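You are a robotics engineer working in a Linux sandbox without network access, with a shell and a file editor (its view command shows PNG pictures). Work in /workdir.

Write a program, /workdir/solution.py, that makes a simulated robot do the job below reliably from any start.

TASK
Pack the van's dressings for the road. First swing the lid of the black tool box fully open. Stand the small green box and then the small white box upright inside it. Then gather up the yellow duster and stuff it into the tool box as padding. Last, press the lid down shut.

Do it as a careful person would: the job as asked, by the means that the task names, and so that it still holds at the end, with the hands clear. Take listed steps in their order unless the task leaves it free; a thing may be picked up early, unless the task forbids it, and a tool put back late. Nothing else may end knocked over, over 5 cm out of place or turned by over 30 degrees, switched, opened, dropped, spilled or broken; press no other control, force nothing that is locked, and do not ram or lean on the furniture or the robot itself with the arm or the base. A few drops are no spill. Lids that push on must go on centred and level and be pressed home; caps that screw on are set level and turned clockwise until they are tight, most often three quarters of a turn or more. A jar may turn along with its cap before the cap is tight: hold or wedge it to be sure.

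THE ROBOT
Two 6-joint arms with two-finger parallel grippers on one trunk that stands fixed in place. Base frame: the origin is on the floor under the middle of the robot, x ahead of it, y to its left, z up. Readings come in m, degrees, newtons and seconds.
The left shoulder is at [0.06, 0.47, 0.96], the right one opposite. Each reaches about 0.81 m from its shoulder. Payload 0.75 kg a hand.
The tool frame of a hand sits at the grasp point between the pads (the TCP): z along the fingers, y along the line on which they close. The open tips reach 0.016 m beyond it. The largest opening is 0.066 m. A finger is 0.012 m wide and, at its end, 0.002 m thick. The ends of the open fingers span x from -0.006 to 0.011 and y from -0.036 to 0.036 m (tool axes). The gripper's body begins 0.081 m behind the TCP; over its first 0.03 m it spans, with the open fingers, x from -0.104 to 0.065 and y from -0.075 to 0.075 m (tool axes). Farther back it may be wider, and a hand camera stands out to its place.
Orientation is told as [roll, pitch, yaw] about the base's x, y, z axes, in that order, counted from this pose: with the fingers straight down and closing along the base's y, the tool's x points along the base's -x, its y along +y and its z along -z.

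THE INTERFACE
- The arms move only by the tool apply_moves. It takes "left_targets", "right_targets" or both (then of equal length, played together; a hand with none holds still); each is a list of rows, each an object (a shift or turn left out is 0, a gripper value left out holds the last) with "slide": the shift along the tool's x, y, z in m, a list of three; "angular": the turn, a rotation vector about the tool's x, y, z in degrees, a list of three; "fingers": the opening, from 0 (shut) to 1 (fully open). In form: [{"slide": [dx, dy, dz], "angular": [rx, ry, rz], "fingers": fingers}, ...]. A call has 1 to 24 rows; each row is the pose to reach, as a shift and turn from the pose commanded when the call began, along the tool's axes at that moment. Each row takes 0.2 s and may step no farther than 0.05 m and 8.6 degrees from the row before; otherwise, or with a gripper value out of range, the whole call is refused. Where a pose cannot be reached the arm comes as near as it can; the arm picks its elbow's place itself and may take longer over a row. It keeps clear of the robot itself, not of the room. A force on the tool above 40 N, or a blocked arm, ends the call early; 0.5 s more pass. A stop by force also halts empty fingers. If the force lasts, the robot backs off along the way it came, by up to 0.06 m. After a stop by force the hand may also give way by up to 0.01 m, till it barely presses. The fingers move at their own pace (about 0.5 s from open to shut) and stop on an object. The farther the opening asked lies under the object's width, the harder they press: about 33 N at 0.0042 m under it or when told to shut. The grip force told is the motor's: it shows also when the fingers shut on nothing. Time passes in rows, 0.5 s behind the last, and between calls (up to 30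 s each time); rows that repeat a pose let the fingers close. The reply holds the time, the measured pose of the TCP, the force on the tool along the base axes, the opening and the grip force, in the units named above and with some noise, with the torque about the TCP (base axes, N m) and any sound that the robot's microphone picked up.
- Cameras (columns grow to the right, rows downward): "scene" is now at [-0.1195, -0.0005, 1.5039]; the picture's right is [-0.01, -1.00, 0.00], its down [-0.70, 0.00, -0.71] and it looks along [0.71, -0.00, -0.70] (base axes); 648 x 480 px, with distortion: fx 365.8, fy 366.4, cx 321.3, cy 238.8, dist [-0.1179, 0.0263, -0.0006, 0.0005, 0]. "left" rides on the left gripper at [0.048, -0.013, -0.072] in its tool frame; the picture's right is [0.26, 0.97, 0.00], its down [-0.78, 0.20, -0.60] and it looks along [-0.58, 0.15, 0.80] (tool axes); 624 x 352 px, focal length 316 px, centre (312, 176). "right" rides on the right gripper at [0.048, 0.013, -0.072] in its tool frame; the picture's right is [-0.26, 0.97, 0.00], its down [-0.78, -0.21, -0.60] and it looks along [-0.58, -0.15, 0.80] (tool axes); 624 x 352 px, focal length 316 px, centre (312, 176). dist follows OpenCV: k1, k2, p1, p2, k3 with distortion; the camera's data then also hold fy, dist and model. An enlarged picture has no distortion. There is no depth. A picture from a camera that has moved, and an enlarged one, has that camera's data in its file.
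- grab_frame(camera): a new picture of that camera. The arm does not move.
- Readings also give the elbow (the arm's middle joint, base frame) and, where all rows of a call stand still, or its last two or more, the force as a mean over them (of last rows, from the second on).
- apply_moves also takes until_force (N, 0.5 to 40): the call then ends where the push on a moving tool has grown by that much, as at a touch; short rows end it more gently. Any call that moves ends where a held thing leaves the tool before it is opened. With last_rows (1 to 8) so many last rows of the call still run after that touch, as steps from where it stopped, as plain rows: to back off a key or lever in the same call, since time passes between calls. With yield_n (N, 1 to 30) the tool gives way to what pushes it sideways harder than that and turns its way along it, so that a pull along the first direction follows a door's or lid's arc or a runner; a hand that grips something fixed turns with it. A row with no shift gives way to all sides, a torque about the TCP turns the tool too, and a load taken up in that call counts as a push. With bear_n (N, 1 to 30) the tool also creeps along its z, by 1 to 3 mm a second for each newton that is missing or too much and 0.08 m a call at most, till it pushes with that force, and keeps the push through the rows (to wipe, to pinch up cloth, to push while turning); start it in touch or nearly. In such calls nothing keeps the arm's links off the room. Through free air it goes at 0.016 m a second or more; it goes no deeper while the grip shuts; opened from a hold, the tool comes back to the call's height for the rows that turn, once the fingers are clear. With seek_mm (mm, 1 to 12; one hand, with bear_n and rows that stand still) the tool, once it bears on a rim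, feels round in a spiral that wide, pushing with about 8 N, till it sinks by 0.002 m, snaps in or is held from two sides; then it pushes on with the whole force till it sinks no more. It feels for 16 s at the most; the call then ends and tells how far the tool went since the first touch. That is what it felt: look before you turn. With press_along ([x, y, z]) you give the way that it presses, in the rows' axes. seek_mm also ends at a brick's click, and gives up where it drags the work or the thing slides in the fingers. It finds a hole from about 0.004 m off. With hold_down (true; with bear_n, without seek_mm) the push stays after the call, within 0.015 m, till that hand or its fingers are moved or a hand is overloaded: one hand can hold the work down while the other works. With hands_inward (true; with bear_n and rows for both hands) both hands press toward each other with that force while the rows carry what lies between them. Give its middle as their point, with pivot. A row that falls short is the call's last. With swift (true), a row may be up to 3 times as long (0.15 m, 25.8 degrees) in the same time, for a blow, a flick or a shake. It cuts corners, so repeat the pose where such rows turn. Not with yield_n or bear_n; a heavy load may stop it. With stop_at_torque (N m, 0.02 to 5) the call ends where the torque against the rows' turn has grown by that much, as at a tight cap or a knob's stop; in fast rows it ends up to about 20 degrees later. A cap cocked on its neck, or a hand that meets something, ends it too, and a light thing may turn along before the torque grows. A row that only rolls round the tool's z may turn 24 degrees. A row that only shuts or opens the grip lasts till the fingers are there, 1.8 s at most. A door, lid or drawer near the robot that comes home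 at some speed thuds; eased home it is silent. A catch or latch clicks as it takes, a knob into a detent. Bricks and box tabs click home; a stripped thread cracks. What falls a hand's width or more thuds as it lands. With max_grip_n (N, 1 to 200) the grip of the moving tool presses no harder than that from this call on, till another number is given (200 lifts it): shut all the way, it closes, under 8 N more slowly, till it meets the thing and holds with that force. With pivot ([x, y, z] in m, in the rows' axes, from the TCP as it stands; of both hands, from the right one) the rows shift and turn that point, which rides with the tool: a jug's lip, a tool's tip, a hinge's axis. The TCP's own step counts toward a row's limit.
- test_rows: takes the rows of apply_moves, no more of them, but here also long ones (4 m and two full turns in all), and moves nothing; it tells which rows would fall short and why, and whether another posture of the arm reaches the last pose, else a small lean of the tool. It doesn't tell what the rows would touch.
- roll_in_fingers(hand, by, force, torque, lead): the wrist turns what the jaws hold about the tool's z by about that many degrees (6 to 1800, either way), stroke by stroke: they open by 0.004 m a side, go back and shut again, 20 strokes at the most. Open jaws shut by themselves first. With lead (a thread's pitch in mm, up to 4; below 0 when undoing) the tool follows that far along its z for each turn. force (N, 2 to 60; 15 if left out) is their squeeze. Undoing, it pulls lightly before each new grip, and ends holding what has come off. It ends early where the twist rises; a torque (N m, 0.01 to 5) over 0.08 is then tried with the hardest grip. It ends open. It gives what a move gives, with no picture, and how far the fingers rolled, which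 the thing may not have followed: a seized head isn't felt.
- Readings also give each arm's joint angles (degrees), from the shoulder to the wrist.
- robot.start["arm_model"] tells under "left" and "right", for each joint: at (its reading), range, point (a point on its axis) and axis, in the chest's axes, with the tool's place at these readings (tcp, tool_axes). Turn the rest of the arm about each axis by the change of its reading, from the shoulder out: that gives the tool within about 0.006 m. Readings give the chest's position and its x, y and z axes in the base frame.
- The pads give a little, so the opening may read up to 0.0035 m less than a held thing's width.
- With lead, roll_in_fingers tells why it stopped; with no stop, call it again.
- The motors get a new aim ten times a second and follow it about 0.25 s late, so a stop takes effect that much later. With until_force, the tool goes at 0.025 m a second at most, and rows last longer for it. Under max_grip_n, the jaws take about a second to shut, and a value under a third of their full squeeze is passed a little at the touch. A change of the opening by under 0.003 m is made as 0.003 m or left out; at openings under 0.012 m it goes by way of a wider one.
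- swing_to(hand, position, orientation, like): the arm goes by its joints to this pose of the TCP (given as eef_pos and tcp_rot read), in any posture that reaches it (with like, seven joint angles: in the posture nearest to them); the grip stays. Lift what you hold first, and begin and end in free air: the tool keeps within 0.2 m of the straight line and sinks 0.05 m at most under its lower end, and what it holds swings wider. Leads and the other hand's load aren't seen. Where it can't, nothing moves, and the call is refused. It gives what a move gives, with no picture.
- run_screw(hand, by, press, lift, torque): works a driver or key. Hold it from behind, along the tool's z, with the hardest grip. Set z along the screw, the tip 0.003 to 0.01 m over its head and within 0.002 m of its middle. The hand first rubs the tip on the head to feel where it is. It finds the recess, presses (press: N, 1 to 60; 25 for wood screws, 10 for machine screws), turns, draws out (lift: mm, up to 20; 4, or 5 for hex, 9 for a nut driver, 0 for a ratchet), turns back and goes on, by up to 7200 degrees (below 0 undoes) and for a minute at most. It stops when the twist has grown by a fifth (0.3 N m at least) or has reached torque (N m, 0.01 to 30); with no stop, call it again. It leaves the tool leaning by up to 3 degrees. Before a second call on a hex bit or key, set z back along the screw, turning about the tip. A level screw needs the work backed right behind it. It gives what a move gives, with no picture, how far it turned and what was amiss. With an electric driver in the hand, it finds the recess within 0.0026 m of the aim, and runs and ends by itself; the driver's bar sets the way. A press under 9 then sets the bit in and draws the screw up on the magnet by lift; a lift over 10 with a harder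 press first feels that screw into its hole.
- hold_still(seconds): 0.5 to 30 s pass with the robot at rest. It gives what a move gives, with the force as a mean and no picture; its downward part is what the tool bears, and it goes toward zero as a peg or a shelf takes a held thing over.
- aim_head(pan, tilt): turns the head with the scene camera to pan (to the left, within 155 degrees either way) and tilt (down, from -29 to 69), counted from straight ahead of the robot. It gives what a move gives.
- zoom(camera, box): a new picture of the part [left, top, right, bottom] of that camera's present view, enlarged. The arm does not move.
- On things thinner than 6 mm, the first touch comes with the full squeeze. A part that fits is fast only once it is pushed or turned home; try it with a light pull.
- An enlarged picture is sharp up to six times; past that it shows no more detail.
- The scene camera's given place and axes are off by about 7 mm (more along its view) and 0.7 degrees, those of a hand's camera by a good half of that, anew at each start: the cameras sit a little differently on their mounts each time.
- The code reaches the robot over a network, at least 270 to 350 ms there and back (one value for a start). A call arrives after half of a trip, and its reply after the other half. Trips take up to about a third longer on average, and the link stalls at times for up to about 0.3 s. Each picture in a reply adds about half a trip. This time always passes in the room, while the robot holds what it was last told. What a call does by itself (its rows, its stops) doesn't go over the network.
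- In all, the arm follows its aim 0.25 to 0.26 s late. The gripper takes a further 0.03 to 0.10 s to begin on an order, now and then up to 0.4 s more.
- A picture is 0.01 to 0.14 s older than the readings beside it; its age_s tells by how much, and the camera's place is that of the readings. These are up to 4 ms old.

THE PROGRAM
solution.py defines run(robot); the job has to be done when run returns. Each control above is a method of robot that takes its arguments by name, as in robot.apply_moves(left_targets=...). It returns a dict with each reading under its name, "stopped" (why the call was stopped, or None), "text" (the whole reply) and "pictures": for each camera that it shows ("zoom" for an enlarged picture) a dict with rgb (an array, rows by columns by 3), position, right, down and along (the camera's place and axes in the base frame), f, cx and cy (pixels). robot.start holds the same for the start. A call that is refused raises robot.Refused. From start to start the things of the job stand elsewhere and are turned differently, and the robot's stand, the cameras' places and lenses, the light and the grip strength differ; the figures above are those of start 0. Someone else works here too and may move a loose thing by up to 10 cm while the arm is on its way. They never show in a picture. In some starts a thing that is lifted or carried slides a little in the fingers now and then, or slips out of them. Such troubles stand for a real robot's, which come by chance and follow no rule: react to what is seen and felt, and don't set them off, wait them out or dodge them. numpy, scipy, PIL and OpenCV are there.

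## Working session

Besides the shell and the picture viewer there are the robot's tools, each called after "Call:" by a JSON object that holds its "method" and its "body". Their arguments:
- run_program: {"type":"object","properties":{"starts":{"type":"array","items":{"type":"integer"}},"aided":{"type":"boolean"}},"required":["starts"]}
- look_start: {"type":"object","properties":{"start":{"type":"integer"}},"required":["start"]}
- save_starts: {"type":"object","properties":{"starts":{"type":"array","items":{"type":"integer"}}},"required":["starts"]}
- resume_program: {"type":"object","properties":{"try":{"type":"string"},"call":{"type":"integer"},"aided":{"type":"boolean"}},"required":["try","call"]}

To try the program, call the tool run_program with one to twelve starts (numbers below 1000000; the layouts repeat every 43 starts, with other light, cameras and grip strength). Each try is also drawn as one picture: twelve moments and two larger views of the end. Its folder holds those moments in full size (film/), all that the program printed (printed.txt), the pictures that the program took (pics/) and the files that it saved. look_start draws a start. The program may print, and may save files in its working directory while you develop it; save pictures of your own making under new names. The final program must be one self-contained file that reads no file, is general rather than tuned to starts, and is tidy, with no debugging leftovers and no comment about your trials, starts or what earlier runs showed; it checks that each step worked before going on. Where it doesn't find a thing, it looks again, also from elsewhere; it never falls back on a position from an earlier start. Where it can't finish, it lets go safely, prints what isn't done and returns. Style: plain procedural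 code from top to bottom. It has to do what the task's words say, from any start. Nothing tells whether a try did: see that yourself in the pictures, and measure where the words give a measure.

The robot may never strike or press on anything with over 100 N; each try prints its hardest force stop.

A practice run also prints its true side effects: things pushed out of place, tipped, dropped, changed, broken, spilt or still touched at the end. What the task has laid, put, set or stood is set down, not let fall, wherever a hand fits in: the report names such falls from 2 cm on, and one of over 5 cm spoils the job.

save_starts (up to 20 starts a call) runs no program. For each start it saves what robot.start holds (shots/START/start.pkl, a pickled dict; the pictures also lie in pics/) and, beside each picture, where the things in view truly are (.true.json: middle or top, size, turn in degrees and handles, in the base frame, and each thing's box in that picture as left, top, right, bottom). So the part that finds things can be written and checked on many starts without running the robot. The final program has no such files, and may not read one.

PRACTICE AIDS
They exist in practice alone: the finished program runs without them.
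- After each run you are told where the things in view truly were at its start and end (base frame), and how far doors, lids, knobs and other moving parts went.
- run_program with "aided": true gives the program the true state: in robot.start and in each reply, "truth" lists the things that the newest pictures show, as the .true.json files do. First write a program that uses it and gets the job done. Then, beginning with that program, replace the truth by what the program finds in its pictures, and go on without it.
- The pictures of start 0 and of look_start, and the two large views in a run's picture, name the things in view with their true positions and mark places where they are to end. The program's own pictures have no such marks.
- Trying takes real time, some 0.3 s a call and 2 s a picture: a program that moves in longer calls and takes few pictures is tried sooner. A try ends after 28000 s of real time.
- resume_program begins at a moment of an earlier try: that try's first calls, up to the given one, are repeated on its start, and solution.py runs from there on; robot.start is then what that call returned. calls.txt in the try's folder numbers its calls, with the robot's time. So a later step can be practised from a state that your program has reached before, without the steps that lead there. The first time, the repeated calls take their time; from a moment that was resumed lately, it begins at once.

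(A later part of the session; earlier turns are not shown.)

Call:
{"method": "run_program", "body": {"starts": [513,1208,4071,15550,38219,90417,123461,271828,505051,808087,912345,999331]}}

```text
start 513: the program ran to its end; ended at 413 s after 170 calls; force stops 1, the hardest at 40 N; side effects: none; picture: runs/045_start513/film.png
truly, at the start (base frame, m): tool box lid middle [0.378, 0.092, 1.12], turned to 68.0 degrees (shut 0.0, open 105.0); bandage box middle [0.324, -0.232, 0.912], turned 106.0 degrees; gauze box middle [0.432, -0.203, 0.92], turned -38.0 degrees; van duster middle [0.473, 0.45, 0.881], its own corners [[0.284, 0.546, 0.882], [0.296, 0.344, 0.881], [0.654, 0.36, 0.881], [0.643, 0.562, 0.881]], 100% lying open; tool box middle [0.483, 0.096, 0.941], turned 92.0 degrees; torch middle [0.42, 0.65, 0.902], turned -70.0 degrees; loading list board middle [0.641, 0.5, 1.242], turned -90.0 degrees; gate key middle [0.641, -0.305, 1.25], turned -90.0 degrees; cleaning list board middle [0.641, 0.3, 1.242], turned -90.0 degrees; daily check board middle [0.641, 0.7, 1.242], turned -90.0 degrees; kiosk key middle [0.641, -0.23, 1.25], turned -90.0 degrees
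truly, at the end (base frame, m): tool box lid middle [0.484, 0.096, 1.047], turned to -0.0 degrees (shut 0.0, open 105.0); bandage box middle [0.474, 0.223, 0.916], turned 96.0 degrees; tool box top [0.483, 0.096, 0.884], turned 92.0 degrees; gauze box middle [0.496, 0.027, 0.924], turned -102.0 degrees; van duster middle [0.498, 0.108, 0.909], its own corners [[0.486, 0.179, 0.885], [0.41, 0.168, 0.885], [0.459, 0.098, 0.885], [0.526, 0.153, 0.885]], 22% lying open; tool box middle [0.483, 0.096, 0.941], turned 92.0 degrees; torch middle [0.42, 0.65, 0.902], turned -70.0 degrees; loading list board middle [0.641, 0.5, 1.242], turned -90.0 degrees; gate key middle [0.641, -0.305, 1.25], turned -90.0 degrees; cleaning list board middle [0.641, 0.3, 1.242], turned -90.0 degrees; daily check board middle [0.641, 0.7, 1.242], turned -90.0 degrees; kiosk key middle [0.641, -0.23, 1.25], turned -90.0 degrees
truly, parts that move: tool box lid turns from 0 (shut) to 105 (open) degrees: 68 at the start, -0 to 105 on the way, -0 at the end

start 1208: the program ran to its end; ended at 309 s after 125 calls; force stops 0; side effects: none; picture: runs/045_start1208/film.png
truly, at the start (base frame, m): tool box lid middle [0.352, 0.108, 1.12], turned to 68.0 degrees (shut 0.0, open 105.0); bandage box middle [0.33, -0.278, 0.912], turned -96.0 degrees; gauze box middle [0.39, -0.357, 0.92], turned -174.0 degrees; van duster middle [0.473, 0.4, 0.881], its own corners [[0.284, 0.496, 0.882], [0.296, 0.294, 0.881], [0.654, 0.31, 0.881], [0.643, 0.512, 0.881]], 100% lying open; tool box middle [0.439, 0.048, 0.941], turned 55.0 degrees; torch middle [0.42, 0.6, 0.902], turned -70.0 degrees; loading list board middle [0.641, 0.45, 1.242], turned -90.0 degrees; gate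 key middle [0.641, -0.355, 1.25], turned -90.0 degrees; kiosk key middle [0.641, -0.28, 1.25], turned -90.0 degrees; daily check board middle [0.641, 0.65, 1.242], turned -90.0 degrees; cleaning list board middle [0.641, 0.25, 1.242], turned -90.0 degrees; ramp key middle [0.641, -0.205, 1.25], turned -90.0 degrees
truly, at the end (base frame, m): tool box lid middle [0.44, 0.047, 1.047], turned to -0.0 degrees (shut 0.0, open 105.0); bandage box middle [0.404, -0.018, 0.916], turned 26.0 degrees; tool box top [0.439, 0.048, 0.884], turned 55.0 degrees; gauze box middle [0.412, 0.078, 0.924], turned -97.0 degrees; van duster middle [0.494, 0.142, 0.907], its own corners [[0.514, 0.213, 0.885], [0.471, 0.138, 0.886], [0.576, 0.152, 0.885], [0.484, 0.114, 0.885]], 23% lying open; tool box middle [0.439, 0.048, 0.941], turned 55.0 degrees; torch middle [0.42, 0.6, 0.902], turned -70.0 degrees; loading list board middle [0.641, 0.45, 1.242], turned -90.0 degrees; gate key middle [0.641, -0.355, 1.25], turned -90.0 degrees; kiosk key middle [0.641, -0.28, 1.25], turned -90.0 degrees; daily check board middle [0.641, 0.65, 1.242], turned -90.0 degrees; cleaning list board middle [0.641, 0.25, 1.242], turned -90.0 degrees; ramp key middle [0.641, -0.205, 1.25], turned -90.0 degrees
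truly, parts that move: tool box lid turns from 0 (shut) to 105 (open) degrees: 68 at the start, -0 to 105 on the way, -0 at the end

start 4071: the program ran to its end; ended at 439 s after 187 calls; force stops 0; side effects: none; picture: runs/045_start4071/film.png
truly, at the start (base frame, m): tool box lid middle [0.555, 0.06, 1.12], turned to 68.0 degrees (shut 0.0, open 105.0); bandage box middle [0.434, -0.241, 0.912], turned 128.0 degrees; gauze box middle [0.512, -0.335, 0.92], turned 96.0 degrees; van duster middle [0.523, 0.4, 0.881], its own corners [[0.334, 0.496, 0.882], [0.346, 0.294, 0.881], [0.704, 0.31, 0.881], [0.693, 0.512, 0.881]], 100% lying open; tool box middle [0.45, 0.06, 0.941], turned -90.0 degrees; torch middle [0.47, 0.6, 0.902], turned -70.0 degrees; loading list board middle [0.691, 0.45, 1.242], turned -90.0 degrees; gate key middle [0.691, -0.355, 1.25], turned -90.0 degrees; kiosk key middle [0.691, -0.28, 1.25], turned -90.0 degrees; daily check board middle [0.691, 0.65, 1.242], turned -90.0 degrees
truly, at the end (base frame, m): tool box lid middle [0.429, 0.062, 1.047], turned to -0.0 degrees (shut 0.0, open 105.0); bandage box middle [0.456, 0.189, 0.916], turned 51.0 degrees; gauze box middle [0.43, 0.082, 0.924], turned -84.0 degrees; van duster middle [0.394, -0.001, 0.905], its own corners [[0.445, 0.033, 0.96], [0.392, 0.029, 0.885], [0.395, 0.012, 0.885], [0.388, -0.072, 0.886]], 19% lying open; tool box middle [0.43, 0.062, 0.941], turned -98.0 degrees; torch middle [0.47, 0.6, 0.902], turned -70.0 degrees; loading list board middle [0.691, 0.45, 1.242], turned -90.0 degrees; gate key middle [0.691, -0.355, 1.25], turned -90.0 degrees; kiosk key middle [0.691, -0.28, 1.25], turned -90.0 degrees; daily check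 board middle [0.691, 0.65, 1.242], turned -90.0 degrees
truly, parts that move: tool box lid turns from 0 (shut) to 105 (open) degrees: 68 at the start, -0 to 105 on the way, -0 at the end

start 15550: the program ran to its end; ended at 301 s after 127 calls; force stops 0; side effects: none; picture: runs/045_start15550/film.png
truly, at the start (base frame, m): tool box lid middle [0.391, 0.09, 1.12], turned to 68.0 degrees (shut 0.0, open 105.0); bandage box middle [0.503, -0.315, 0.912], turned -170.0 degrees; gauze box middle [0.374, -0.381, 0.92], turned -42.0 degrees; van duster middle [0.523, 0.4, 0.881], its own corners [[0.334, 0.496, 0.882], [0.346, 0.294, 0.881], [0.704, 0.31, 0.881], [0.693, 0.512, 0.881]], 100% lying open; tool box middle [0.493, 0.063, 0.941], turned 75.0 degrees; torch middle [0.47, 0.6, 0.902], turned -70.0 degrees; loading list board middle [0.691, 0.45, 1.242], turned -90.0 degrees; gate key middle [0.691, -0.355, 1.25], turned -90.0 degrees; kiosk key middle [0.691, -0.28, 1.25], turned -90.0 degrees; daily check board middle [0.691, 0.65, 1.242], turned -90.0 degrees
truly, at the end (base frame, m): tool box lid middle [0.494, 0.063, 1.047], turned to -0.0 degrees (shut 0.0, open 105.0); bandage box middle [0.485, -0.03, 0.916], turned -136.0 degrees; tool box top [0.493, 0.063, 0.884], turned 75.0 degrees; gauze box middle [0.456, 0.047, 0.924], turned 94.0 degrees; van duster middle [0.507, 0.155, 0.901], its own corners [[0.455, 0.198, 0.885], [0.479, 0.103, 0.885], [0.558, 0.171, 0.888], [0.489, 0.137, 0.885]], 24% lying open; tool box middle [0.493, 0.063, 0.941], turned 75.0 degrees; torch middle [0.47, 0.6, 0.902], turned -70.0 degrees; loading list board middle [0.691, 0.45, 1.242], turned -90.0 degrees; gate key middle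 [0.691, -0.355, 1.25], turned -90.0 degrees; kiosk key middle [0.691, -0.28, 1.25], turned -90.0 degrees; daily check board middle [0.691, 0.65, 1.242], turned -90.0 degrees
truly, parts that move: tool box lid turns from 0 (shut) to 105 (open) degrees: 68 at the start, -0 to 105 on the way, -0 at the end

start 38219: the program ran to its end; ended at 453 s after 184 calls; force stops 0; side effects: none; picture: runs/045_start38219/film.png
truly, at the start (base frame, m): tool box lid middle [0.492, -0.079, 1.12], turned to 68.0 degrees (shut 0.0, open 105.0); bandage box middle [0.394, -0.209, 0.912], turned 61.0 degrees; tool box top [0.507, 0.025, 0.884], turned 172.0 degrees; gauze box middle [0.48, -0.24, 0.92], turned 35.0 degrees; van duster middle [0.523, 0.4, 0.881], its own corners [[0.334, 0.496, 0.882], [0.346, 0.294, 0.881], [0.704, 0.31, 0.881], [0.693, 0.512, 0.881]], 100% lying open; tool box middle [0.507, 0.025, 0.941], turned 172.0 degrees; torch middle [0.47, 0.6, 0.902], turned -70.0 degrees; loading list board middle [0.691, 0.45, 1.242], turned -90.0 degrees; gate key middle [0.691, -0.355, 1.25], turned -90.0 degrees; daily check board middle [0.691, 0.65, 1.242], turned -90.0 degrees; kiosk key middle [0.691, -0.28, 1.25], turned -90.0 degrees
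truly, at the end (base frame, m): tool box lid middle [0.507, 0.026, 1.047], turned to -0.0 degrees (shut 0.0, open 105.0); bandage box middle [0.416, 0.025, 0.916], turned -50.0 degrees; gauze box middle [0.49, 0.031, 0.924], turned -37.0 degrees; van duster middle [0.599, 0.02, 0.906], its own corners [[0.566, 0.02, 0.886], [0.572, -0.001, 0.889], [0.649, -0.03, 0.885], [0.606, 0.048, 0.885]], 26% lying open; tool box middle [0.507, 0.025, 0.941], turned 172.0 degrees; torch middle [0.47, 0.6, 0.902], turned -70.0 degrees; loading list board middle [0.691, 0.45, 1.242], turned -90.0 degrees; gate key middle [0.691, -0.355, 1.25], turned -90.0 degrees; daily check board middle [0.691, 0.65, 1.242], turned -90.0 degrees; kiosk key middle [0.691, -0.28, 1.25], turned -90.0 degrees
truly, parts that move: tool box lid turns from 0 (shut) to 105 (open) degrees: 68 at the start, -0 to 105 on the way, -0 at the end

start 90417: the program ran to its end; ended at 452 s after 175 calls; force stops 0; side effects: none; picture: runs/045_start90417/film.png
truly, at the start (base frame, m): tool box lid middle [0.313, -0.092, 1.12], turned to 68.0 degrees (shut 0.0, open 105.0); bandage box middle [0.382, -0.386, 0.912], turned -172.0 degrees; gauze box middle [0.379, -0.454, 0.92], turned -15.0 degrees; van duster middle [0.423, 0.35, 0.881], its own corners [[0.234, 0.446, 0.882], [0.246, 0.244, 0.881], [0.604, 0.26, 0.881], [0.593, 0.462, 0.881]], 100% lying open; tool box middle [0.397, -0.028, 0.941], turned 127.0 degrees; torch middle [0.37, 0.55, 0.902], turned -70.0 degrees; gate key middle [0.591, -0.405, 1.25], turned -90.0 degrees; loading list board middle [0.591, 0.4, 1.242], turned -90.0 degrees; kiosk key middle [0.591, -0.33, 1.25], turned -90.0 degrees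; daily check board middle [0.591, 0.6, 1.242], turned -90.0 degrees; ramp key middle [0.591, -0.255, 1.25], turned -90.0 degrees; cleaning list board middle [0.591, 0.2, 1.242], turned -90.0 degrees
truly, at the end (base frame, m): tool box lid middle [0.398, -0.027, 1.047], turned to -0.0 degrees (shut 0.0, open 105.0); bandage box middle [0.331, 0.054, 0.916], turned -95.0 degrees; gauze box middle [0.387, -0.031, 0.924], turned 130.0 degrees; van duster middle [0.434, -0.086, 0.921], its own corners [[0.397, 0.009, 0.907], [0.381, -0.056, 0.885], [0.433, -0.136, 0.889], [0.448, -0.047, 0.89]], 25% lying open; tool box middle [0.398, -0.028, 0.941], turned 127.0 degrees; torch middle [0.37, 0.55, 0.902], turned -70.0 degrees; gate key middle [0.591, -0.405, 1.25], turned -90.0 degrees; loading list board middle [0.591, 0.4, 1.242], turned -90.0 degrees; kiosk key middle [0.591, -0.33, 1.25], turned -90.0 degrees; daily check board middle [0.591, 0.6, 1.242], turned -90.0 degrees; ramp key middle [0.591, -0.255, 1.25], turned -90.0 degrees; cleaning list board middle [0.591, 0.2, 1.242], turned -90.0 degrees
truly, parts that move: tool box lid turns from 0 (shut) to 105 (open) degrees: 68 at the start, -0 to 105 on the way, -0 at the end

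start 123461: the program ran to its end; ended at 449 s after 183 calls; force stops 0; side effects: none; picture: runs/045_start123461/film.png
truly, at the start (base frame, m): tool box lid middle [0.418, 0.092, 1.12], turned to 68.0 degrees (shut 0.0, open 105.0); bandage box middle [0.494, -0.302, 0.912], turned 175.0 degrees; gauze box middle [0.402, -0.267, 0.92], turned -50.0 degrees; van duster middle [0.523, 0.4, 0.881], its own corners [[0.334, 0.496, 0.882], [0.346, 0.294, 0.881], [0.704, 0.31, 0.881], [0.693, 0.512, 0.881]], 100% lying open; tool box middle [0.521, 0.071, 0.941], turned 78.0 degrees; torch middle [0.47, 0.6, 0.902], turned -70.0 degrees; loading list board middle [0.691, 0.45, 1.242], turned -90.0 degrees; gate key middle [0.691, -0.355, 1.25], turned -90.0 degrees; kiosk key middle [0.691, -0.28, 1.25], turned -90.0 degrees; daily check board middle [0.691, 0.65, 1.242], turned -90.0 degrees
truly, at the end (base frame, m): tool box lid middle [0.522, 0.071, 1.047], turned to -0.0 degrees (shut 0.0, open 105.0); bandage box middle [0.529, 0.006, 0.916], turned -132.0 degrees; gauze box middle [0.515, 0.208, 0.924], turned -96.0 degrees; van duster middle [0.546, 0.102, 0.902], its own corners [[0.54, 0.2, 0.886], [0.497, 0.134, 0.885], [0.533, 0.045, 0.886], [0.545, 0.119, 0.885]], 22% lying open; tool box middle [0.521, 0.071, 0.941], turned 78.0 degrees; torch middle [0.47, 0.6, 0.902], turned -70.0 degrees; loading list board middle [0.691, 0.45, 1.242], turned -90.0 degrees; gate key middle [0.691, -0.355, 1.25], turned -90.0 degrees; daily check board middle [0.691, 0.65, 1.242], turned -90.0 degrees; kiosk key middle [0.691, -0.28, 1.25], turned -90.0 degrees
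truly, parts that move: tool box lid turns from 0 (shut) to 105 (open) degrees: 68 at the start, -0 to 105 on the way, -0 at the end

start 271828: the program ran to its end; ended at 515 s after 210 calls; force stops 2, the hardest at 40 N; side effects: none; picture: runs/045_start271828/film.png
truly, at the start (base frame, m): tool box lid middle [0.345, -0.038, 1.12], turned to 67.1 degrees (shut 0.0, open 105.0); bandage box middle [0.275, -0.355, 0.912], turned -162.0 degrees; gauze box middle [0.438, -0.296, 0.92], turned -27.0 degrees; van duster middle [0.423, 0.4, 0.881], its own corners [[0.234, 0.496, 0.882], [0.246, 0.294, 0.881], [0.604, 0.31, 0.881], [0.593, 0.512, 0.881]], 100% lying open; tool box middle [0.4, 0.049, 0.941], turned 148.0 degrees; torch middle [0.37, 0.6, 0.902], turned -70.0 degrees; loading list board middle [0.591, 0.45, 1.242], turned -90.0 degrees; gate key middle [0.591, -0.355, 1.25], turned -90.0 degrees; kiosk key middle [0.591, -0.28, 1.25], turned -90.0 degrees; daily check board middle [0.591, 0.65, 1.242], turned -90.0 degrees; cleaning list board middle [0.591, 0.25, 1.242], turned -90.0 degrees; ramp key middle [0.591, -0.205, 1.25], turned -90.0 degrees
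truly, at the end (base frame, m): tool box lid middle [0.401, 0.052, 1.047], turned to -0.0 degrees (shut 0.0, open 105.0); bandage box middle [0.313, 0.111, 0.916], turned -135.0 degrees; gauze box middle [0.375, 0.047, 0.924], turned -98.0 degrees; van duster middle [0.47, 0.009, 0.906], its own corners [[0.465, 0.053, 0.889], [0.445, -0.003, 0.885], [0.456, -0.054, 0.889], [0.521, 0.085, 0.888]], 26% lying open; tool box middle [0.401, 0.051, 0.941], turned 148.0 degrees; torch middle [0.37, 0.6, 0.902], turned -70.0 degrees; loading list board middle [0.591, 0.45, 1.242], turned -90.0 degrees; gate key middle [0.591, -0.355, 1.25], turned -90.0 degrees; kiosk key middle [0.591, -0.28, 1.25], turned -90.0 degrees; daily check board middle [0.591, 0.65, 1.242], turned -90.0 degrees; cleaning list board middle [0.591, 0.25, 1.242], turned -90.0 degrees; ramp key middle [0.591, -0.205, 1.25], turned -90.0 degrees
truly, parts that move: tool box lid turns from 0 (shut) to 105 (open) degrees: 67.1 at the start, -0 to 105 on the way, -0 at the end

start 505051: the program ran to its end; ended at 442 s after 180 calls; force stops 0; side effects: none; picture: runs/045_start505051/film.png
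truly, at the start (base frame, m): tool box lid middle [0.549, 0.073, 1.12], turned to 68.0 degrees (shut 0.0, open 105.0); bandage box middle [0.345, -0.216, 0.912], turned -15.0 degrees; gauze box middle [0.492, -0.383, 0.92], turned 100.0 degrees; van duster middle [0.473, 0.4, 0.881], its own corners [[0.284, 0.496, 0.882], [0.296, 0.294, 0.881], [0.654, 0.31, 0.881], [0.643, 0.512, 0.881]], 100% lying open; tool box middle [0.444, 0.072, 0.941], turned -89.0 degrees; torch middle [0.42, 0.6, 0.902], turned -70.0 degrees; loading list board middle [0.641, 0.45, 1.242], turned -90.0 degrees; gate key middle [0.641, -0.355, 1.25], turned -90.0 degrees; kiosk key middle [0.641, -0.28, 1.25], turned -90.0 degrees; daily check board middle [0.641, 0.65, 1.242], turned -90.0 degrees; cleaning list board middle [0.641, 0.25, 1.242], turned -90.0 degrees; ramp key middle [0.641, -0.205, 1.25], turned -90.0 degrees
truly, at the end (base frame, m): tool box lid middle [0.43, 0.073, 1.047], turned to -0.0 degrees (shut 0.0, open 105.0); bandage box middle [0.43, 0.2, 0.916], turned 89.0 degrees; gauze box middle [0.444, 0.093, 0.924], turned -62.0 degrees; van duster middle [0.41, 0.006, 0.901], its own corners [[0.423, 0.056, 0.889], [0.432, 0.07, 0.885], [0.432, 0.01, 0.887], [0.369, -0.067, 0.885]], 20% lying open; tool box middle [0.431, 0.073, 0.941], turned -94.0 degrees; torch middle [0.42, 0.6, 0.902], turned -70.0 degrees; loading list board middle [0.641, 0.45, 1.242], turned -90.0 degrees; gate key middle [0.641, -0.355, 1.25], turned -90.0 degrees; kiosk key middle [0.641, -0.28, 1.25], turned -90.0 degrees; daily check board middle [0.641, 0.65, 1.242], turned -90.0 degrees; cleaning list board middle [0.648, 0.25, 1.242], turned -86.0 degrees; ramp key middle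 [0.641, -0.205, 1.25], turned -90.0 degrees
truly, parts that move: tool box lid turns from 0 (shut) to 105 (open) degrees: 68 at the start, -0 to 105 on the way, -0 at the end

start 808087: the program ran to its end; ended at 482 s after 178 calls; force stops 0; side effects: none; picture: runs/045_start808087/film.png
truly, at the start (base frame, m): tool box lid middle [0.313, -0.092, 1.12], turned to 68.0 degrees (shut 0.0, open 105.0); bandage box middle [0.382, -0.386, 0.912], turned -172.0 degrees; gauze box middle [0.379, -0.454, 0.92], turned -15.0 degrees; van duster middle [0.423, 0.35, 0.881], its own corners [[0.234, 0.446, 0.882], [0.246, 0.244, 0.881], [0.604, 0.26, 0.881], [0.593, 0.462, 0.881]], 100% lying open; tool box middle [0.397, -0.028, 0.941], turned 127.0 degrees; torch middle [0.37, 0.55, 0.902], turned -70.0 degrees; gate key middle [0.591, -0.405, 1.25], turned -90.0 degrees; loading list board middle [0.591, 0.4, 1.242], turned -90.0 degrees; kiosk key middle [0.591, -0.33, 1.25], turned -90.0 degrees; daily check board middle [0.591, 0.6, 1.242], turned -90.0 degrees; ramp key middle [0.591, -0.255, 1.25], turned -90.0 degrees; cleaning list board middle [0.591, 0.2, 1.242], turned -90.0 degrees
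truly, at the end (base frame, m): tool box lid middle [0.398, -0.027, 1.047], turned to -0.0 degrees (shut 0.0, open 105.0); bandage box middle [0.325, 0.042, 0.916], turned -153.0 degrees; gauze box middle [0.39, -0.023, 0.924], turned 129.0 degrees; van duster middle [0.442, -0.068, 0.904], its own corners [[0.416, 0.047, 0.885], [0.365, -0.083, 0.914], [0.448, -0.167, 0.885], [0.469, -0.015, 0.885]], 26% lying open; tool box middle [0.397, -0.028, 0.941], turned 127.0 degrees; torch middle [0.37, 0.55, 0.902], turned -70.0 degrees; gate key middle [0.591, -0.405, 1.25], turned -90.0 degrees; loading list board middle [0.591, 0.4, 1.242], turned -90.0 degrees; kiosk key middle [0.591, -0.33, 1.25], turned -90.0 degrees; daily check board middle [0.591, 0.6, 1.242], turned -90.0 degrees; ramp key middle [0.591, -0.255, 1.25], turned -90.0 degrees; cleaning list board middle [0.591, 0.2, 1.242], turned -90.0 degrees
truly, parts that move: tool box lid turns from 0 (shut) to 105 (open) degrees: 68 at the start, -0 to 105 on the way, -0 at the end

start 912345: the program ran to its end; ended at 283 s after 122 calls; force stops 0; side effects: none; picture: runs/045_start912345/film.png
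truly, at the start (base frame, m): tool box lid middle [0.325, 0.041, 1.12], turned to 68.0 degrees (shut 0.0, open 105.0); bandage box middle [0.318, -0.285, 0.912], turned -95.0 degrees; gauze box middle [0.444, -0.364, 0.92], turned 60.0 degrees; van duster middle [0.473, 0.4, 0.881], its own corners [[0.284, 0.496, 0.882], [0.296, 0.294, 0.881], [0.654, 0.31, 0.881], [0.643, 0.512, 0.881]], 100% lying open; tool box middle [0.43, 0.045, 0.941], turned 92.0 degrees; torch middle [0.42, 0.6, 0.902], turned -70.0 degrees; loading list board middle [0.641, 0.45, 1.242], turned -90.0 degrees; gate key middle [0.641, -0.355, 1.25], turned -90.0 degrees; daily check board middle [0.641, 0.65, 1.242], turned -90.0 degrees; kiosk key middle [0.641, -0.28, 1.25], turned -90.0 degrees; cleaning list board middle [0.641, 0.25, 1.242], turned -90.0 degrees; ramp key middle [0.641, -0.205, 1.25], turned -90.0 degrees
truly, at the end (base frame, m): tool box lid middle [0.431, 0.045, 1.047], turned to -0.0 degrees (shut 0.0, open 105.0); bandage box middle [0.436, -0.079, 0.916], turned -85.0 degrees; tool box top [0.43, 0.045, 0.884], turned 92.0 degrees; gauze box middle [0.445, 0.025, 0.924], turned 80.0 degrees; van duster middle [0.43, 0.112, 0.9], its own corners [[0.504, 0.2, 0.886], [0.378, 0.155, 0.885], [0.464, 0.13, 0.885], [0.451, 0.074, 0.885]], 23% lying open; tool box middle [0.43, 0.045, 0.941], turned 92.0 degrees; torch middle [0.42, 0.6, 0.902], turned -70.0 degrees; loading list board middle [0.641, 0.45, 1.242], turned -90.0 degrees; gate key middle [0.641, -0.355, 1.25], turned -90.0 degrees; daily check board middle [0.641, 0.65, 1.242], turned -90.0 degrees; kiosk key middle [0.641, -0.28, 1.25], turned -90.0 degrees; cleaning list board middle [0.641,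 0.25, 1.242], turned -90.0 degrees; ramp key middle [0.641, -0.205, 1.25], turned -90.0 degrees
truly, parts that move: tool box lid turns from 0 (shut) to 105 (open) degrees: 68 at the start, -0 to 105 on the way, -0 at the end

start 999331: the program ran to its end; ended at 384 s after 148 calls; force stops 0; side effects: none; picture: runs/045_start999331/film.png
truly, at the start (base frame, m): tool box lid middle [0.492, 0.059, 1.12], turned to 68.0 degrees (shut 0.0, open 105.0); bandage box middle [0.352, -0.186, 0.912], turned 8.0 degrees; tool box top [0.387, 0.065, 0.884], turned -93.0 degrees; gauze box middle [0.261, -0.35, 0.92], turned -15.0 degrees; van duster middle [0.373, 0.4, 0.881], its own corners [[0.184, 0.496, 0.882], [0.196, 0.294, 0.881], [0.554, 0.31, 0.881], [0.543, 0.512, 0.881]], 100% lying open; tool box middle [0.387, 0.065, 0.941], turned -93.0 degrees; loading list board middle [0.541, 0.45, 1.242], turned -90.0 degrees; gate key middle [0.541, -0.355, 1.25], turned -90.0 degrees; torch middle [0.32, 0.6, 0.902], turned -70.0 degrees; daily check board middle [0.541, 0.65, 1.242], turned -90.0 degrees; kiosk key middle [0.541, -0.28, 1.25], turned -90.0 degrees; cleaning list board middle [0.541, 0.25, 1.242], turned -90.0 degrees; ramp key middle [0.541, -0.205, 1.25], turned -90.0 degrees
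truly, at the end (base frame, m): tool box lid middle [0.399, 0.065, 1.047], turned to -0.0 degrees (shut 0.0, open 105.0); bandage box middle [0.431, -0.039, 0.916], turned -14.0 degrees; tool box top [0.4, 0.065, 0.884], turned -91.0 degrees; gauze box middle [0.398, 0.055, 0.924], turned 90.0 degrees; van duster middle [0.393, 0.156, 0.903], its own corners [[0.431, 0.191, 0.885], [0.334, 0.179, 0.886], [0.375, 0.13, 0.885], [0.457, 0.167, 0.885]], 24% lying open; tool box middle [0.4, 0.065, 0.941], turned -91.0 degrees; loading list board middle [0.541, 0.45, 1.242], turned -90.0 degrees; gate key middle [0.541, -0.355, 1.25], turned -90.0 degrees; torch middle [0.32, 0.6, 0.902], turned -70.0 degrees; daily check board middle [0.541, 0.65, 1.242], turned -90.0 degrees; kiosk key middle [0.541, -0.28, 1.25], turned -90.0 degrees; cleaning list board middle [0.565, 0.25, 1.242], turned -90.0 degrees; ramp key middle [0.541, -0.205, 1.25], turned -90.0 degrees
truly, parts that move: tool box lid turns from 0 (shut) to 105 (open) degrees: 68 at the start, -0 to 103.7 on the way, -0 at the end
```

```bash
cd /workdir; for d in runs/045_*; do s=$(cat $d/printed.txt); [ -n "$s" ] && echo "$d: $s"; done; for r in 045_start513 045_start271828; do echo == $r; awk '{n=$4; sub("apply_moves","m",n); printf "%s:%s(%s) ", $1, n, $2}' runs/$r/calls.txt; echo; done; cat dev/mk.sh; cat dev/wrap.py | head -80
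```

```text
== 045_start513
1:swing_to(0.9) 2:swing_to(1.9) 3:aim_head(3.6) 4:grab_frame(3.9) 5:aim_head(6.0) 6:grab_frame(6.3) 7:zoom(7.7) 8:zoom(8.6) 9:zoom(10.0) 10:m(13.6) 11:m(17.8) 12:m(22.4) 13:m(25.0) 14:m(29.4) 15:zoom(29.7) 16:zoom(30.6) 17:zoom(31.6) 18:zoom(33.2) 19:zoom(34.2) 20:m(47.9) 21:grab_frame(48.2) 22:m(51.0) 23:m(52.3) 24:m(53.7) 25:m(55.1) 26:m(56.5) 27:m(58.0) 28:m(60.6) 29:m(62.0) 30:m(67.9) 31:m(73.6) 32:m(75.0) 33:m(77.1) 34:m(78.7) 35:m(81.9) 36:m(85.1) 37:swing_to(86.2) 38:m(87.6) 39:m(89.6) 40:m(95.3) 41:m(97.5) 42:zoom(97.9) 43:zoom(98.8) 44:m(103.4) 45:m(109.2) 46:m(111.4) 47:grab_frame(111.7) 48:m(114.9) 49:m(116.8) 50:m(118.4) 51:m(120.0) 52:m(121.7) 53:m(122.9) 54:m(125.7) 55:m(127.1) 56:m(133.0) 57:m(138.7) 58:m(139.9) 59:m(141.1) 60:m(143.1) 61:m(144.9) 62:m(148.2) 63:m(151.4) 64:swing_to(152.4) 65:m(153.8) 66:m(155.9) 67:m(160.5) 68:zoom(160.8) 69:zoom(161.7) 70:m(164.2) 71:m(167.8) 72:grab_frame(168.1) 73:m(173.9) 74:m(175.8) 75:m(179.2) 76:grab_frame(179.5) 77:m(182.3) 78:m(183.8) 79:m(185.2) 80:m(186.6) 81:m(188.0) 82:m(190.7) 83:m(192.1) 84:m(198.0) 85:m(200.2) 86:m(201.4) 87:m(203.2) 88:m(204.9) 89:m(208.1) 90:m(211.3) 91:m(214.5) 92:m(217.8) 93:swing_to(218.8) 94:m(220.7) 95:m(222.7) 96:m(227.6) 97:zoom(227.9) 98:zoom(228.8) 99:m(232.9) 100:m(238.6) 101:m(240.8) 102:grab_frame(241.1) 103:m(244.1) 104:m(245.3) 105:m(246.8) 106:m(248.4) 107:m(250.0) 108:m(251.6) 109:m(254.4) 110:m(255.9) 111:m(261.7) 112:m(266.3) 113:m(267.9) 114:swing_to(269.0) 115:m(270.8) 116:m(272.6) 117:m(275.9) 118:m(279.1) 119:swing_to(280.1) 120:m(282.4) 121:m(284.9) 122:m(289.8) 123:zoom(290.2) 124:zoom(291.1) 125:m(294.3) 126:m(299.4) 127:grab_frame(299.7) 128:m(305.9) 129:zoom(306.2) 130:grab_frame(307.1) 131:m(310.2) 132:m(311.4) 133:m(312.7) 134:m(314.3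) 135:m(317.1) 136:m(318.7) 137:m(325.8) 138:swing_to(326.8) 139:m(328.2) 140:m(332.7) 141:m(337.8) 142:hold_still(339.6) 143:m(345.0) 144:m(346.4) 145:m(350.1) 146:m(355.7) 147:zoom(356.0) 148:grab_frame(356.9) 149:zoom(357.4) 150:m(359.0) 151:m(362.8) 152:grab_frame(363.2) 153:m(367.2) 154:m(368.4) 155:grab_frame(368.8) 156:m(372.0) 157:zoom(372.3) 158:m(375.0) 159:m(380.7) 160:m(383.5) 161:m(389.2) 162:m(390.6) 163:m(394.8) 164:zoom(395.1) 165:m(399.4) 166:m(401.7) 167:m(406.1) 168:swing_to(407.2) 169:m(409.6) 170:m(413.3) 
== 045_start271828
1:swing_to(1.0) 2:swing_to(2.0) 3:aim_head(3.7) 4:grab_frame(4.0) 5:aim_head(6.2) 6:grab_frame(6.5) 7:zoom(7.7) 8:zoom(8.6) 9:zoom(10.2) 10:m(13.9) 11:m(16.7) 12:m(20.6) 13:m(22.9) 14:m(25.8) 15:zoom(26.1) 16:zoom(27.1) 17:zoom(28.2) 18:zoom(29.9) 19:zoom(30.8) 20:m(42.3) 21:m(43.5) 22:grab_frame(43.9) 23:m(47.1) 24:m(48.6) 25:m(50.2) 26:m(51.9) 27:m(53.5) 28:m(56.5) 29:m(58.1) 30:m(63.8) 31:m(65.5) 32:m(67.3) 33:m(69.1) 34:m(72.3) 35:m(75.6) 36:m(78.8) 37:swing_to(79.8) 38:m(81.7) 39:m(83.7) 40:m(89.1) 41:zoom(89.4) 42:zoom(90.3) 43:m(94.6) 44:m(103.1) 45:m(105.9) 46:m(107.1) 47:m(108.4) 48:m(109.7) 49:grab_frame(110.0) 50:m(112.3) 51:swing_to(113.4) 52:m(120.8) 53:m(124.8) 54:zoom(125.1) 55:zoom(126.0) 56:m(136.7) 57:m(139.3) 58:grab_frame(139.6) 59:m(142.3) 60:m(143.5) 61:m(144.9) 62:m(146.2) 63:m(147.8) 64:m(149.0) 65:m(150.3) 66:m(158.4) 67:m(160.9) 68:zoom(161.2) 69:zoom(162.2) 70:m(173.4) 71:m(176.7) 72:grab_frame(176.9) 73:m(179.5) 74:m(181.4) 75:swing_to(182.5) 76:m(183.8) 77:m(185.0) 78:m(186.4) 79:m(188.1) 80:m(189.7) 81:m(191.2) 82:m(192.5) 83:m(195.8) 84:m(197.5) 85:m(204.5) 86:m(208.7) 87:m(209.9) 88:m(212.0) 89:m(213.6) 90:m(216.9) 91:m(220.1) 92:m(223.4) 93:swing_to(224.4) 94:m(225.9) 95:m(228.0) 96:m(231.9) 97:zoom(232.2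) 98:zoom(233.2) 99:m(235.9) 100:m(239.9) 101:m(241.1) 102:grab_frame(241.5) 103:m(248.2) 104:m(249.6) 105:m(255.3) 106:m(256.3) 107:m(257.6) 108:m(258.8) 109:m(260.1) 110:grab_frame(260.3) 111:m(263.6) 112:m(264.8) 113:m(266.2) 114:m(267.8) 115:m(269.2) 116:m(270.6) 117:m(273.6) 118:m(275.1) 119:m(281.1) 120:m(284.4) 121:m(285.6) 122:m(286.8) 123:m(288.7) 124:m(290.3) 125:m(293.6) 126:m(296.9) 127:m(300.1) 128:m(303.4) 129:swing_to(304.5) 130:m(306.4) 131:m(308.4) 132:m(314.4) 133:m(315.5) 134:zoom(315.9) 135:zoom(316.8) 136:m(328.4) 137:m(331.9) 138:m(333.2) 139:grab_frame(333.5) 140:m(337.0) 141:m(338.3) 142:m(339.8) 143:m(341.2) 144:m(342.7) 145:m(344.2) 146:m(347.1) 147:m(348.7) 148:m(355.4) 149:m(361.1) 150:m(363.7) 151:m(365.9) 152:m(367.9) 153:m(371.6) 154:m(375.4) 155:swing_to(376.4) 156:m(377.9) 157:m(380.3) 158:m(384.6) 159:zoom(384.9) 160:zoom(385.9) 161:m(389.1) 162:m(393.7) 163:grab_frame(393.9) 164:m(399.6) 165:zoom(400.0) 166:grab_frame(400.8) 167:m(403.7) 168:m(405.4) 169:m(408.2) 170:m(410.0) 171:m(411.6) 172:m(415.7) 173:swing_to(416.8) 174:m(418.2) 175:m(422.7) 176:m(428.6) 177:m(430.8) 178:hold_still(432.6) 179:m(438.1) 180:m(439.9) 181:m(443.5) 182:m(448.0) 183:zoom(448.3) 184:grab_frame(449.1) 185:zoom(449.6) 186:m(451.8) 187:m(456.1) 188:grab_frame(456.4) 189:m(460.7) 190:m(461.9) 191:grab_frame(462.3) 192:m(466.3) 193:zoom(466.6) 194:m(472.6) 195:m(477.7) 196:m(479.0) 197:m(484.7) 198:m(486.3) 199:m(491.3) 200:zoom(491.6) 201:m(493.8) 202:m(497.4) 203:m(498.7) 204:m(500.0) 205:m(501.3) 206:m(503.4) 207:m(507.8) 208:swing_to(509.1) 209:m(511.2) 210:m(514.9) 
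#!/bin/bash
cd /workdir; cat src/[a-g]_*.py dev/dbg.py dev/wrap.py "$@" > solution.py; python3 -m pyflakes solution.py 2>/dev/null | grep -v "redefinition\|multiple imports" | head; python3 -c "import ast;ast.parse(open('solution.py').read())"
def _wrap(name):
    f = globals()[name]
    def g(job, *a, **k):
        t = time.process_time(); r = f(job, *a, **k)
        if isinstance(r, dict): note(name, *[x for x in a if isinstance(x, str)], r.get('side'), 'room', r['room'], 'pick', r.get('pick', {}).get('room'), 'cpu %.1f' % (time.process_time() - t))
        elif name == 'cloth_at_box': note(name, len(r[0]), len(r[1]), in_box_frame(job['box'], np.median(r[1], 0)) if len(r[1]) else '')
        elif not (name in ('travel', 'slide_to') and r): note(name, *[x for x in a if isinstance(x, str)], '->', r)
        return r
    globals()[name] = g
for _n in 'plan_lid_push plan_lid_pinch plan_lid_press plan_box_shift plan_duster_lift plan_rim_lift plan_look plan_peek choose_end line_up take_carton take_duster press_lid draw_lid travel slide_to spot_duster lid_overlap cloth_at_box measure_carton'.split(): _wrap(_n)
_take = line_up
def line_up(job, name, pick):
    note('TAKE', name, pick['side'], 'room', pick['room']); return _take(job, name, pick)
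_stand = stand_carton
def stand_carton(job, name, plan, *a):
    note('STAND', name, 'room', plan['room'], plan['carton']['centre']); return _stand(job, name, plan, *a)
_lower = lower_duster
def lower_duster(job, plan):
    note('DROP room', plan['room'], in_box_frame(job['box'], plan['poses'][-1][0])); return _lower(job, plan)
_fitc = fit_carton
def fit_carton(view, name, size, *a):
    c, s, d = _fitc(view, name, size, *a)
    note('fit', name, 'up' if size[2] > .05 else 'lying', c['centre'], '%.0f' % np.degrees(np.arctan2(c['axes'][1, 0], c['axes'][0, 0])), '%.2f %.2f' % (s, d)); return c, s, d
_fitb = fit_box
def fit_box(view, trials):
    f, s = _fitb(view, trials); note('fitbox', f[:2], '%.1f lid %.1f  %.2f' % (*np.degrees(f[2:]), s)); return f, s
_run = run
def run(robot):
    try: _run(robot)
    finally: print(*_NOTES, sep='\n')
_readp = read_print
def read_print(view, name, carton):
    r = _readp(view, name, carton)
    if r[0] > .3: note('print', name, r[0], r[1])
    return r
```

```bash
cd /workdir; cat src/a_head.py src/b_geom.py
```

```text
"""Pack the van's dressings: open the tool box, stand two cartons in it, add the duster, shut it.

Lengths are in metres and angles in radians. A pose is a pair (position, axes) in the base frame.
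The tool box's own frame has x along its length and y towards its hinge. A point of the lid is
given as (along the hinge, out from the hinge, up from the lid's rim).
"""
import functools
import itertools

import cv2
import numpy as np
from scipy import ndimage
from scipy.spatial.transform import Rotation

rad = np.radians
UP = np.array([0.0, 0.0, 1.0])
UPRIGHT = np.eye(3)
FINGERS_DOWN = np.diag([-1.0, 1.0, -1.0])

TABLE_Z = 0.88
TABLE_DEPTH = 0.365
BOX_HALF = np.array([0.197, 0.1])
BOX_HEIGHT = 0.123
BOX_FLOOR = 0.004
HINGE = np.array([0.0, 0.106, 0.124])
LID_REACH = 0.207
LID_DEPTH = 0.05
LID_OPEN = rad(105)
LID_POISED = rad(67)
LID_HELD = rad(72)
LID_FALLS = rad(52)
CARTONS = {"green": np.array([0.066, 0.04, 0.065]), "white": np.array([0.066, 0.04, 0.08])}

SHOULDER = {"left": np.array([0.06, 0.47, 0.96]), "right": np.array([0.06, -0.47, 0.96])}
OTHER = {"left": "right", "right": "left"}
UPPER_ARM = np.array([0.06, 0.0, 0.3])
FOREARM = 0.3
HAND = 0.2
TIP = 0.016
WIDEST = 0.066
DECK_Z = 0.833
DECK_MIDDLE = np.array([-0.0315, 0.0, DECK_Z - 0.001])
DECK_HALF = np.array([0.2095, 0.602, 0.001])
MOUNT_ERROR = np.array([0.007, 0.007, 0.007, 0.012, 0.012, 0.012])
HOME = rad([0, -19.3, 91, 0, 109, 0])
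EYE = np.array([0.048, 0.0, -0.072])
SIGHT = np.array([-0.5, 0.0, 0.866])
LOOK = (0.02, 0, -0.065)
JOINT_LOW = rad([-110, -60, 24, -150, 14, -166])
JOINT_HIGH = rad([110, 62, 152, 150, 118, 166])


class Failed(Exception):
    """A step that cannot be finished."""


# ---------------------------------------------------------------- geometry

def turn(axis, angle):
    """Rotation matrices about x (0), y (1) or z (2), for one angle or an array of them."""
    angle = np.asarray(angle, float)
    i, j = (axis + 1) % 3, (axis + 2) % 3
    m = np.zeros(angle.shape + (3, 3))
    m[..., axis, axis] = 1
    m[..., i, i] = m[..., j, j] = np.cos(angle)
    m[..., j, i] = np.sin(angle)
    m[..., i, j] = -np.sin(angle)
    return m


def apply(axes, vectors):
    return (axes @ np.asarray(vectors, float)[..., None])[..., 0]


def alike(a, b, distance, angle):
    return np.linalg.norm(a[0] - b[0]) < distance and Rotation.from_matrix(a[1].T @ b[1]).magnitude() < angle


def grid(*values):
    """All combinations of the values, one flat array for each argument."""
    return [v.ravel() for v in np.meshgrid(*values, indexing="ij")]


def tool_axes(heading, tilt, roll=0.0):
    """Fingers tilted from straight down towards a heading, then rolled about their own line."""
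    return turn(2, heading) @ turn(1, -np.asarray(tilt)) @ FINGERS_DOWN @ turn(2, roll)


def ground(x):
    """The height of what a thing at this x stands on: the robot's deck or the table."""
    return np.where(x < DECK_MIDDLE[0] + DECK_HALF[0], DECK_Z, TABLE_Z)


def box_pose(box):
    return np.array([box[0], box[1], TABLE_Z]), turn(2, box[2])


def box_point(box, points):
    origin, axes = box_pose(box)
    return origin + apply(axes, points)


def in_box_frame(box, points):
    origin, axes = box_pose(box)
    return (points - origin) @ axes


def in_box(box, points, margin=0.0):
    return np.all(np.abs(in_box_frame(box, points)[..., :2]) < BOX_HALF + margin, -1)


def lid_pose(box, angle):
    """The hinge's middle and the lid's axes; the second axis runs from the hinge to the front."""
    return box_point(box, HINGE), turn(2, box[2]) @ turn(0, -np.asarray(angle)) @ turn(2, np.pi)


def lid_point(box, angle, points):
    origin, axes = lid_pose(box, angle)
    return origin + apply(axes, points)


# ---------------------------------------------------------------- the arms

def link_poses(side, q):
    """Poses of upper arm, forearm, lower forearm, wrist and tool for rows of joint angles."""
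    upper = turn(2, q[..., 0]) @ turn(1, q[..., 1])
    fore = upper @ turn(1, q[..., 2] - np.pi / 2)
    lower = fore @ turn(0, q[..., 3])
    wrist = lower @ turn(1, q[..., 4])
    tool = wrist @ turn(0, q[..., 5]) @ turn(1, np.pi / 2)
    elbow = SHOULDER[side] + upper @ UPPER_ARM
    centre = elbow + FOREARM * fore[..., 0]
    shoulder = np.broadcast_to(SHOULDER[side], elbow.shape)
    return [(shoulder, upper), (elbow, fore), (centre, lower), (centre, wrist),
            (centre + HAND * tool[..., 2], tool)]


def tool_pose(side, q):
    return link_poses(side, np.asarray(q))[-1]


def joints_for(side, position, axes):
    """Elbow-up joint angles for tool poses; out of reach, the elbow comes out beyond its limit."""
    arm = position - HAND * axes[..., 2] - SHOULDER[side]
    out, up = np.hypot(arm[..., 0], arm[..., 1]), arm[..., 2]
    length = np.linalg.norm(UPPER_ARM)
    span = np.minimum(np.hypot(out, up), length + FOREARM)
    rise = np.arctan2(up, out) + np.arccos(
        np.clip((length ** 2 + span ** 2 - FOREARM ** 2) / (2 * length * span), -1, 1))
    slope = np.arctan2(up - length * np.sin(rise), out - length * np.cos(rise))
    waist = np.arctan2(arm[..., 1], arm[..., 0])
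    shoulder = np.arctan2(UPPER_ARM[2], UPPER_ARM[0]) - rise
    m = np.swapaxes(turn(2, waist) @ turn(1, -slope), -1, -2) @ axes @ turn(1, -np.pi / 2)
    return np.stack([waist, shoulder, np.pi / 2 - shoulder - slope,
                     np.arctan2(m[..., 1, 0], -m[..., 2, 0]), np.arccos(np.clip(m[..., 0, 0], -1, 1)),
                     np.arctan2(m[..., 0, 1], m[..., 0, 2])], -1)


def within_limits(q):
    bracket_on_forearm = (np.abs(q[..., 5]) > rad(105)) & (q[..., 4] > rad(100))
    return np.all((q > JOINT_LOW) & (q < JOINT_HIGH), -1) & ~bracket_on_forearm


def finger_balls(opening):
    """Balls (x, y, z, radius) in the tool frame that cover both fingers."""
    slices = [(0.002, 0.001, 0.012, 0.004), (0.005, 0.003, 0.002, 0.005), (0.008, 0.006, -0.011, 0.007),
              (0.011, 0.011, -0.026, 0.009), (0.015, 0.019, -0.046, 0.012), (0.012, 0.02, -0.067, 0.012)]
    return np.array([(0.001 + a * x, b * (opening / 2 + y), z, r)
                     for x, y, z, r in slices for a in (-1, 1) for b in (-1, 1)])


LINK_BALLS = [
    np.array([(0, 0, z, 0.026) for z in (0.14, 0.18, 0.22)]
             + [(x, y, 0.29, 0.034) for x in (0.0, 0.045) for y in (-0.022, 0.022)]),
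    np.array([(x, y, 0, 0.029) for x in (0.02, 0.055) for y in (-0.022, 0.022)]
             + [(x, 0, 0, 0.024) for x in (0.09, 0.115, 0.14, 0.165, 0.19)]),
    np.array([(x, y, 0, 0.026) for x in (-0.078, -0.052, -0.026, 0.0) for y in (-0.016, 0.016)]),
    np.array([(x, y, 0, 0.024) for x in (0.025, 0.05) for y in (-0.014, 0.014)]),
    np.array([(x * (0.021 - 0.18 * abs(y)), y, -0.092, 0.013)
              for x in (-1, 1) for y in (-0.064, -0.043, -0.021, 0.0, 0.021, 0.043, 0.064)]
             + [(0.054, -0.014, -0.08, 0.014), (0.054, 0.014, -0.08, 0.014), (-0.012, 0, -0.12, 0.028),
                (-0.058, 0, -0.132, 0.016), (-0.092, 0, -0.122, 0.03)])]


def arm_balls(side, q, opening, load=None):
    """Centres and radii of the balls that cover the arm, then the fingers, then any load."""
    poses = link_poses(side, q)
    parts = list(zip(poses, LINK_BALLS))
    if opening is not None:
        parts.append((poses[-1], finger_balls(opening)))
    if load is not None:
        parts.append(((poses[-1][0], np.eye(3)) if load["hangs"] else poses[-1], load["balls"]))
    centres = [p[..., None, :] + balls[:, :3] @ np.swapaxes(axes, -1, -2) for (p, axes), balls in parts]
    return np.concatenate(centres, -2), np.concatenate([balls[:, 3] for _, balls in parts])


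# ---------------------------------------------------------------- obstacles

def block(pose, low, high):
    """A cuboid as (centre, axes, half size), from two opposite corners in a frame."""
    low, high = np.array(low, float), np.array(high, float)
    return pose[0] + pose[1] @ (low + high) / 2, pose[1], np.abs(high - low) / 2


def room_blocks(world):
    """The table, the pegboard with its hooks and what hangs on them, and the robot's own trunk."""
    base = (np.zeros(3), np.eye(3))
    back = world["back"]
    return [block(base, (back - TABLE_DEPTH, -2, 0), (2, 2, TABLE_Z)),
            block(base, (back - 0.014, -2, TABLE_Z + 0.21), (2, 2, 3)),
            block(base, (back - 0.08, -2, TABLE_Z + 0.4), (2, -0.1, 3)),
            block(base, (back - 0.08, -2, TABLE_Z + 0.46), (2, 2, 3)),
            block(base, (back + 0.01, -2, 0), (2, 2, 3)),
            block(base, (-1, -0.15, 0), (-0.03, 0.15, 3))]


def tub_blocks(box):
    pose = box_pose(box)
    x, y = BOX_HALF
    return ([block(pose, (s * (x - 0.008), -y, 0), (s * x, y, BOX_HEIGHT)) for s in (-1, 1)]
            + [block(pose, (-x, s * (y - 0.008), 0), (x, s * (y + 0.003), BOX_HEIGHT)) for s in (-1, 1)])


def lid_blocks(box, angle, hollow=False):
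    """The lid's shell (or just its top and front), its carrying handle and its two latch plates."""
    pose = lid_pose(box, angle)
    x = BOX_HALF[0]
    shell = [(0.003, LID_DEPTH - 0.005), (LID_REACH - 0.006, 0)] if hollow else [(0.003, 0)]
    return ([block(pose, (-x, y, z), (x, LID_REACH, LID_DEPTH)) for y, z in shell]
            + [block(pose, (-0.07, 0.095, LID_DEPTH), (0.07, 0.117, LID_DEPTH + 0.033))]
            + [block(pose, (s * 0.09, LID_REACH, -0.013), (s * 0.135, LID_REACH + 0.005, 0.025)) for s in (-1, 1)])


def arm_blocks(side, q):
    return [block(pose, (balls[:, :3] - balls[:, 3:]).min(0), (balls[:, :3] + balls[:, 3:]).max(0))
            for pose, balls in zip(link_poses(side, q), LINK_BALLS)]


def carton_block(carton):
    return carton["centre"], carton["axes"], carton["size"] / 2


def upright(carton):
    return carton["axes"][2, 2] > 0.9


def carton_balls(size):
    """Balls that fill a carton, about its middle."""
    return np.array([(*(np.array(corner) * (size / 2 - 0.009)), 0.011)
                     for corner in itertools.product((-1, 0, 1), (-1, 1), (-1, 0, 1))])


def carton_points(carton):
    return carton["centre"] + carton_balls(carton["size"])[:, :3] @ carton["axes"].T


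def obstacles(world, without=()):
    blocks = room_blocks(world)
    if "tub" not in without:
        blocks += tub_blocks(world["box"])
    if "lid" not in without:
        blocks += lid_blocks(world["box"], world["lid"])
    return blocks + [carton_block(c) for name, c in world["cartons"].items() if name not in without]


def distance_to(blocks, centres, radii):
    """The least gap between any ball and any block, for each row of balls."""
    centres = centres.astype(np.float32)
    gaps = np.full(centres.shape[:-1], 9, np.float32)
    for middle, axes, half in blocks:
        d = np.abs((centres - np.float32(middle)) @ np.float32(axes)) - np.float32(half)
        deepest = np.maximum(np.maximum(d[..., 0], d[..., 1]), d[..., 2])
        np.maximum(d, 0, out=d)
        np.minimum(gaps, np.sqrt(np.einsum("...i,...i", d, d)) + np.minimum(deepest, 0), out=gaps)
    return (gaps - radii).min(-1)


def clearance(side, q, blocks, opening, load=None):
    """Free room round the arm for rows of joint angles; -1 where the joints are out of range."""
    q = np.atleast_2d(q)
    room = np.full(len(q), -1.0)
    good = np.flatnonzero(within_limits(q))
    for i in range(0, len(good), 500):
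        rows = good[i:i + 500]
        centres, radii = arm_balls(side, q[rows], opening, load)
        hand = slice(len(LINK_BALLS[0]) + len(LINK_BALLS[1]), None)
        own_base = np.linalg.norm(centres[:, hand] - SHOULDER[side], axis=-1) - radii[hand] - 0.1
        room[rows] = np.min([distance_to(blocks, centres, radii), own_base.min(-1),
                             (centres[..., 2] - radii).min(-1) - DECK_Z], 0)
    return room
```

```bash
cd /workdir; cat > solution.py <<'EOF'
def run(robot):
    print(robot.start["text"])
    robot.grab_frame(camera="right")
    robot.zoom(camera="scene", box=[258, 60, 648, 350])
EOF
sed -n 112,157p src/g_steps.py
```

```text
def holds_carton(job, side):
    return 0.033 < grip_width(job, side) < 0.047


def line_up(job, name, pick):
    """Bring the open hand before the carton, and follow it till the hand's camera finds it where expected.
    False if it is not seen, or so far off that the grip has to be chosen anew."""
    side, plan = pick["side"], plan_peek(job, name, pick)
    planned = expected = pick_pose(job["cartons"][name], pick)
    if not approach(job, plan, pick["opening"]):
        return False
    offset = (plan["poses"][0][0] - planned[0]) @ planned[1]
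    for _ in range(3):
        if not measure_carton(job, name, look(job, side), job["cartons"][name]["centre"], by_hand=True):
            break
        pose = pick_pose(job["cartons"][name], pick)
        if alike(pose, expected, 0.012, rad(10)):
            return True
        if not alike(pose, planned, 0.035, rad(20)):
            break
        expected = pose
        slide_to(job, side, shifted(pose, own=offset))
        settle(job, side)
    return False


def take_carton(job, name, pick):
    """Close in step by step, grip the carton and lift it a little.
    Back off if the hand is held up or a finger is pushed in on the way."""
    side, pose = pick["side"], pick_pose(job["cartons"][name], pick)
    before, *steps = (shifted(pose, own=(0, 0, z)) for z in np.linspace(-0.05, 0, 5))
    if not slide_to(job, side, before):
        return False
    settle(job, side)
    if all(slide_to(job, side, step, 0.008, 0.006) and grip_width(job, side) > pick["opening"] - 0.0015
           for step in steps):
        settle(job, side)
        set_fingers(job, side, 0.0, max_grip_n=12)
        if holds_carton(job, side):
            slide_to(job, side, shifted(pose, 0.04 * UP))
        if holds_carton(job, side):
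            return True
    set_fingers(job, side, pick["opening"])
    slide_to(job, side, before)
    return False
```

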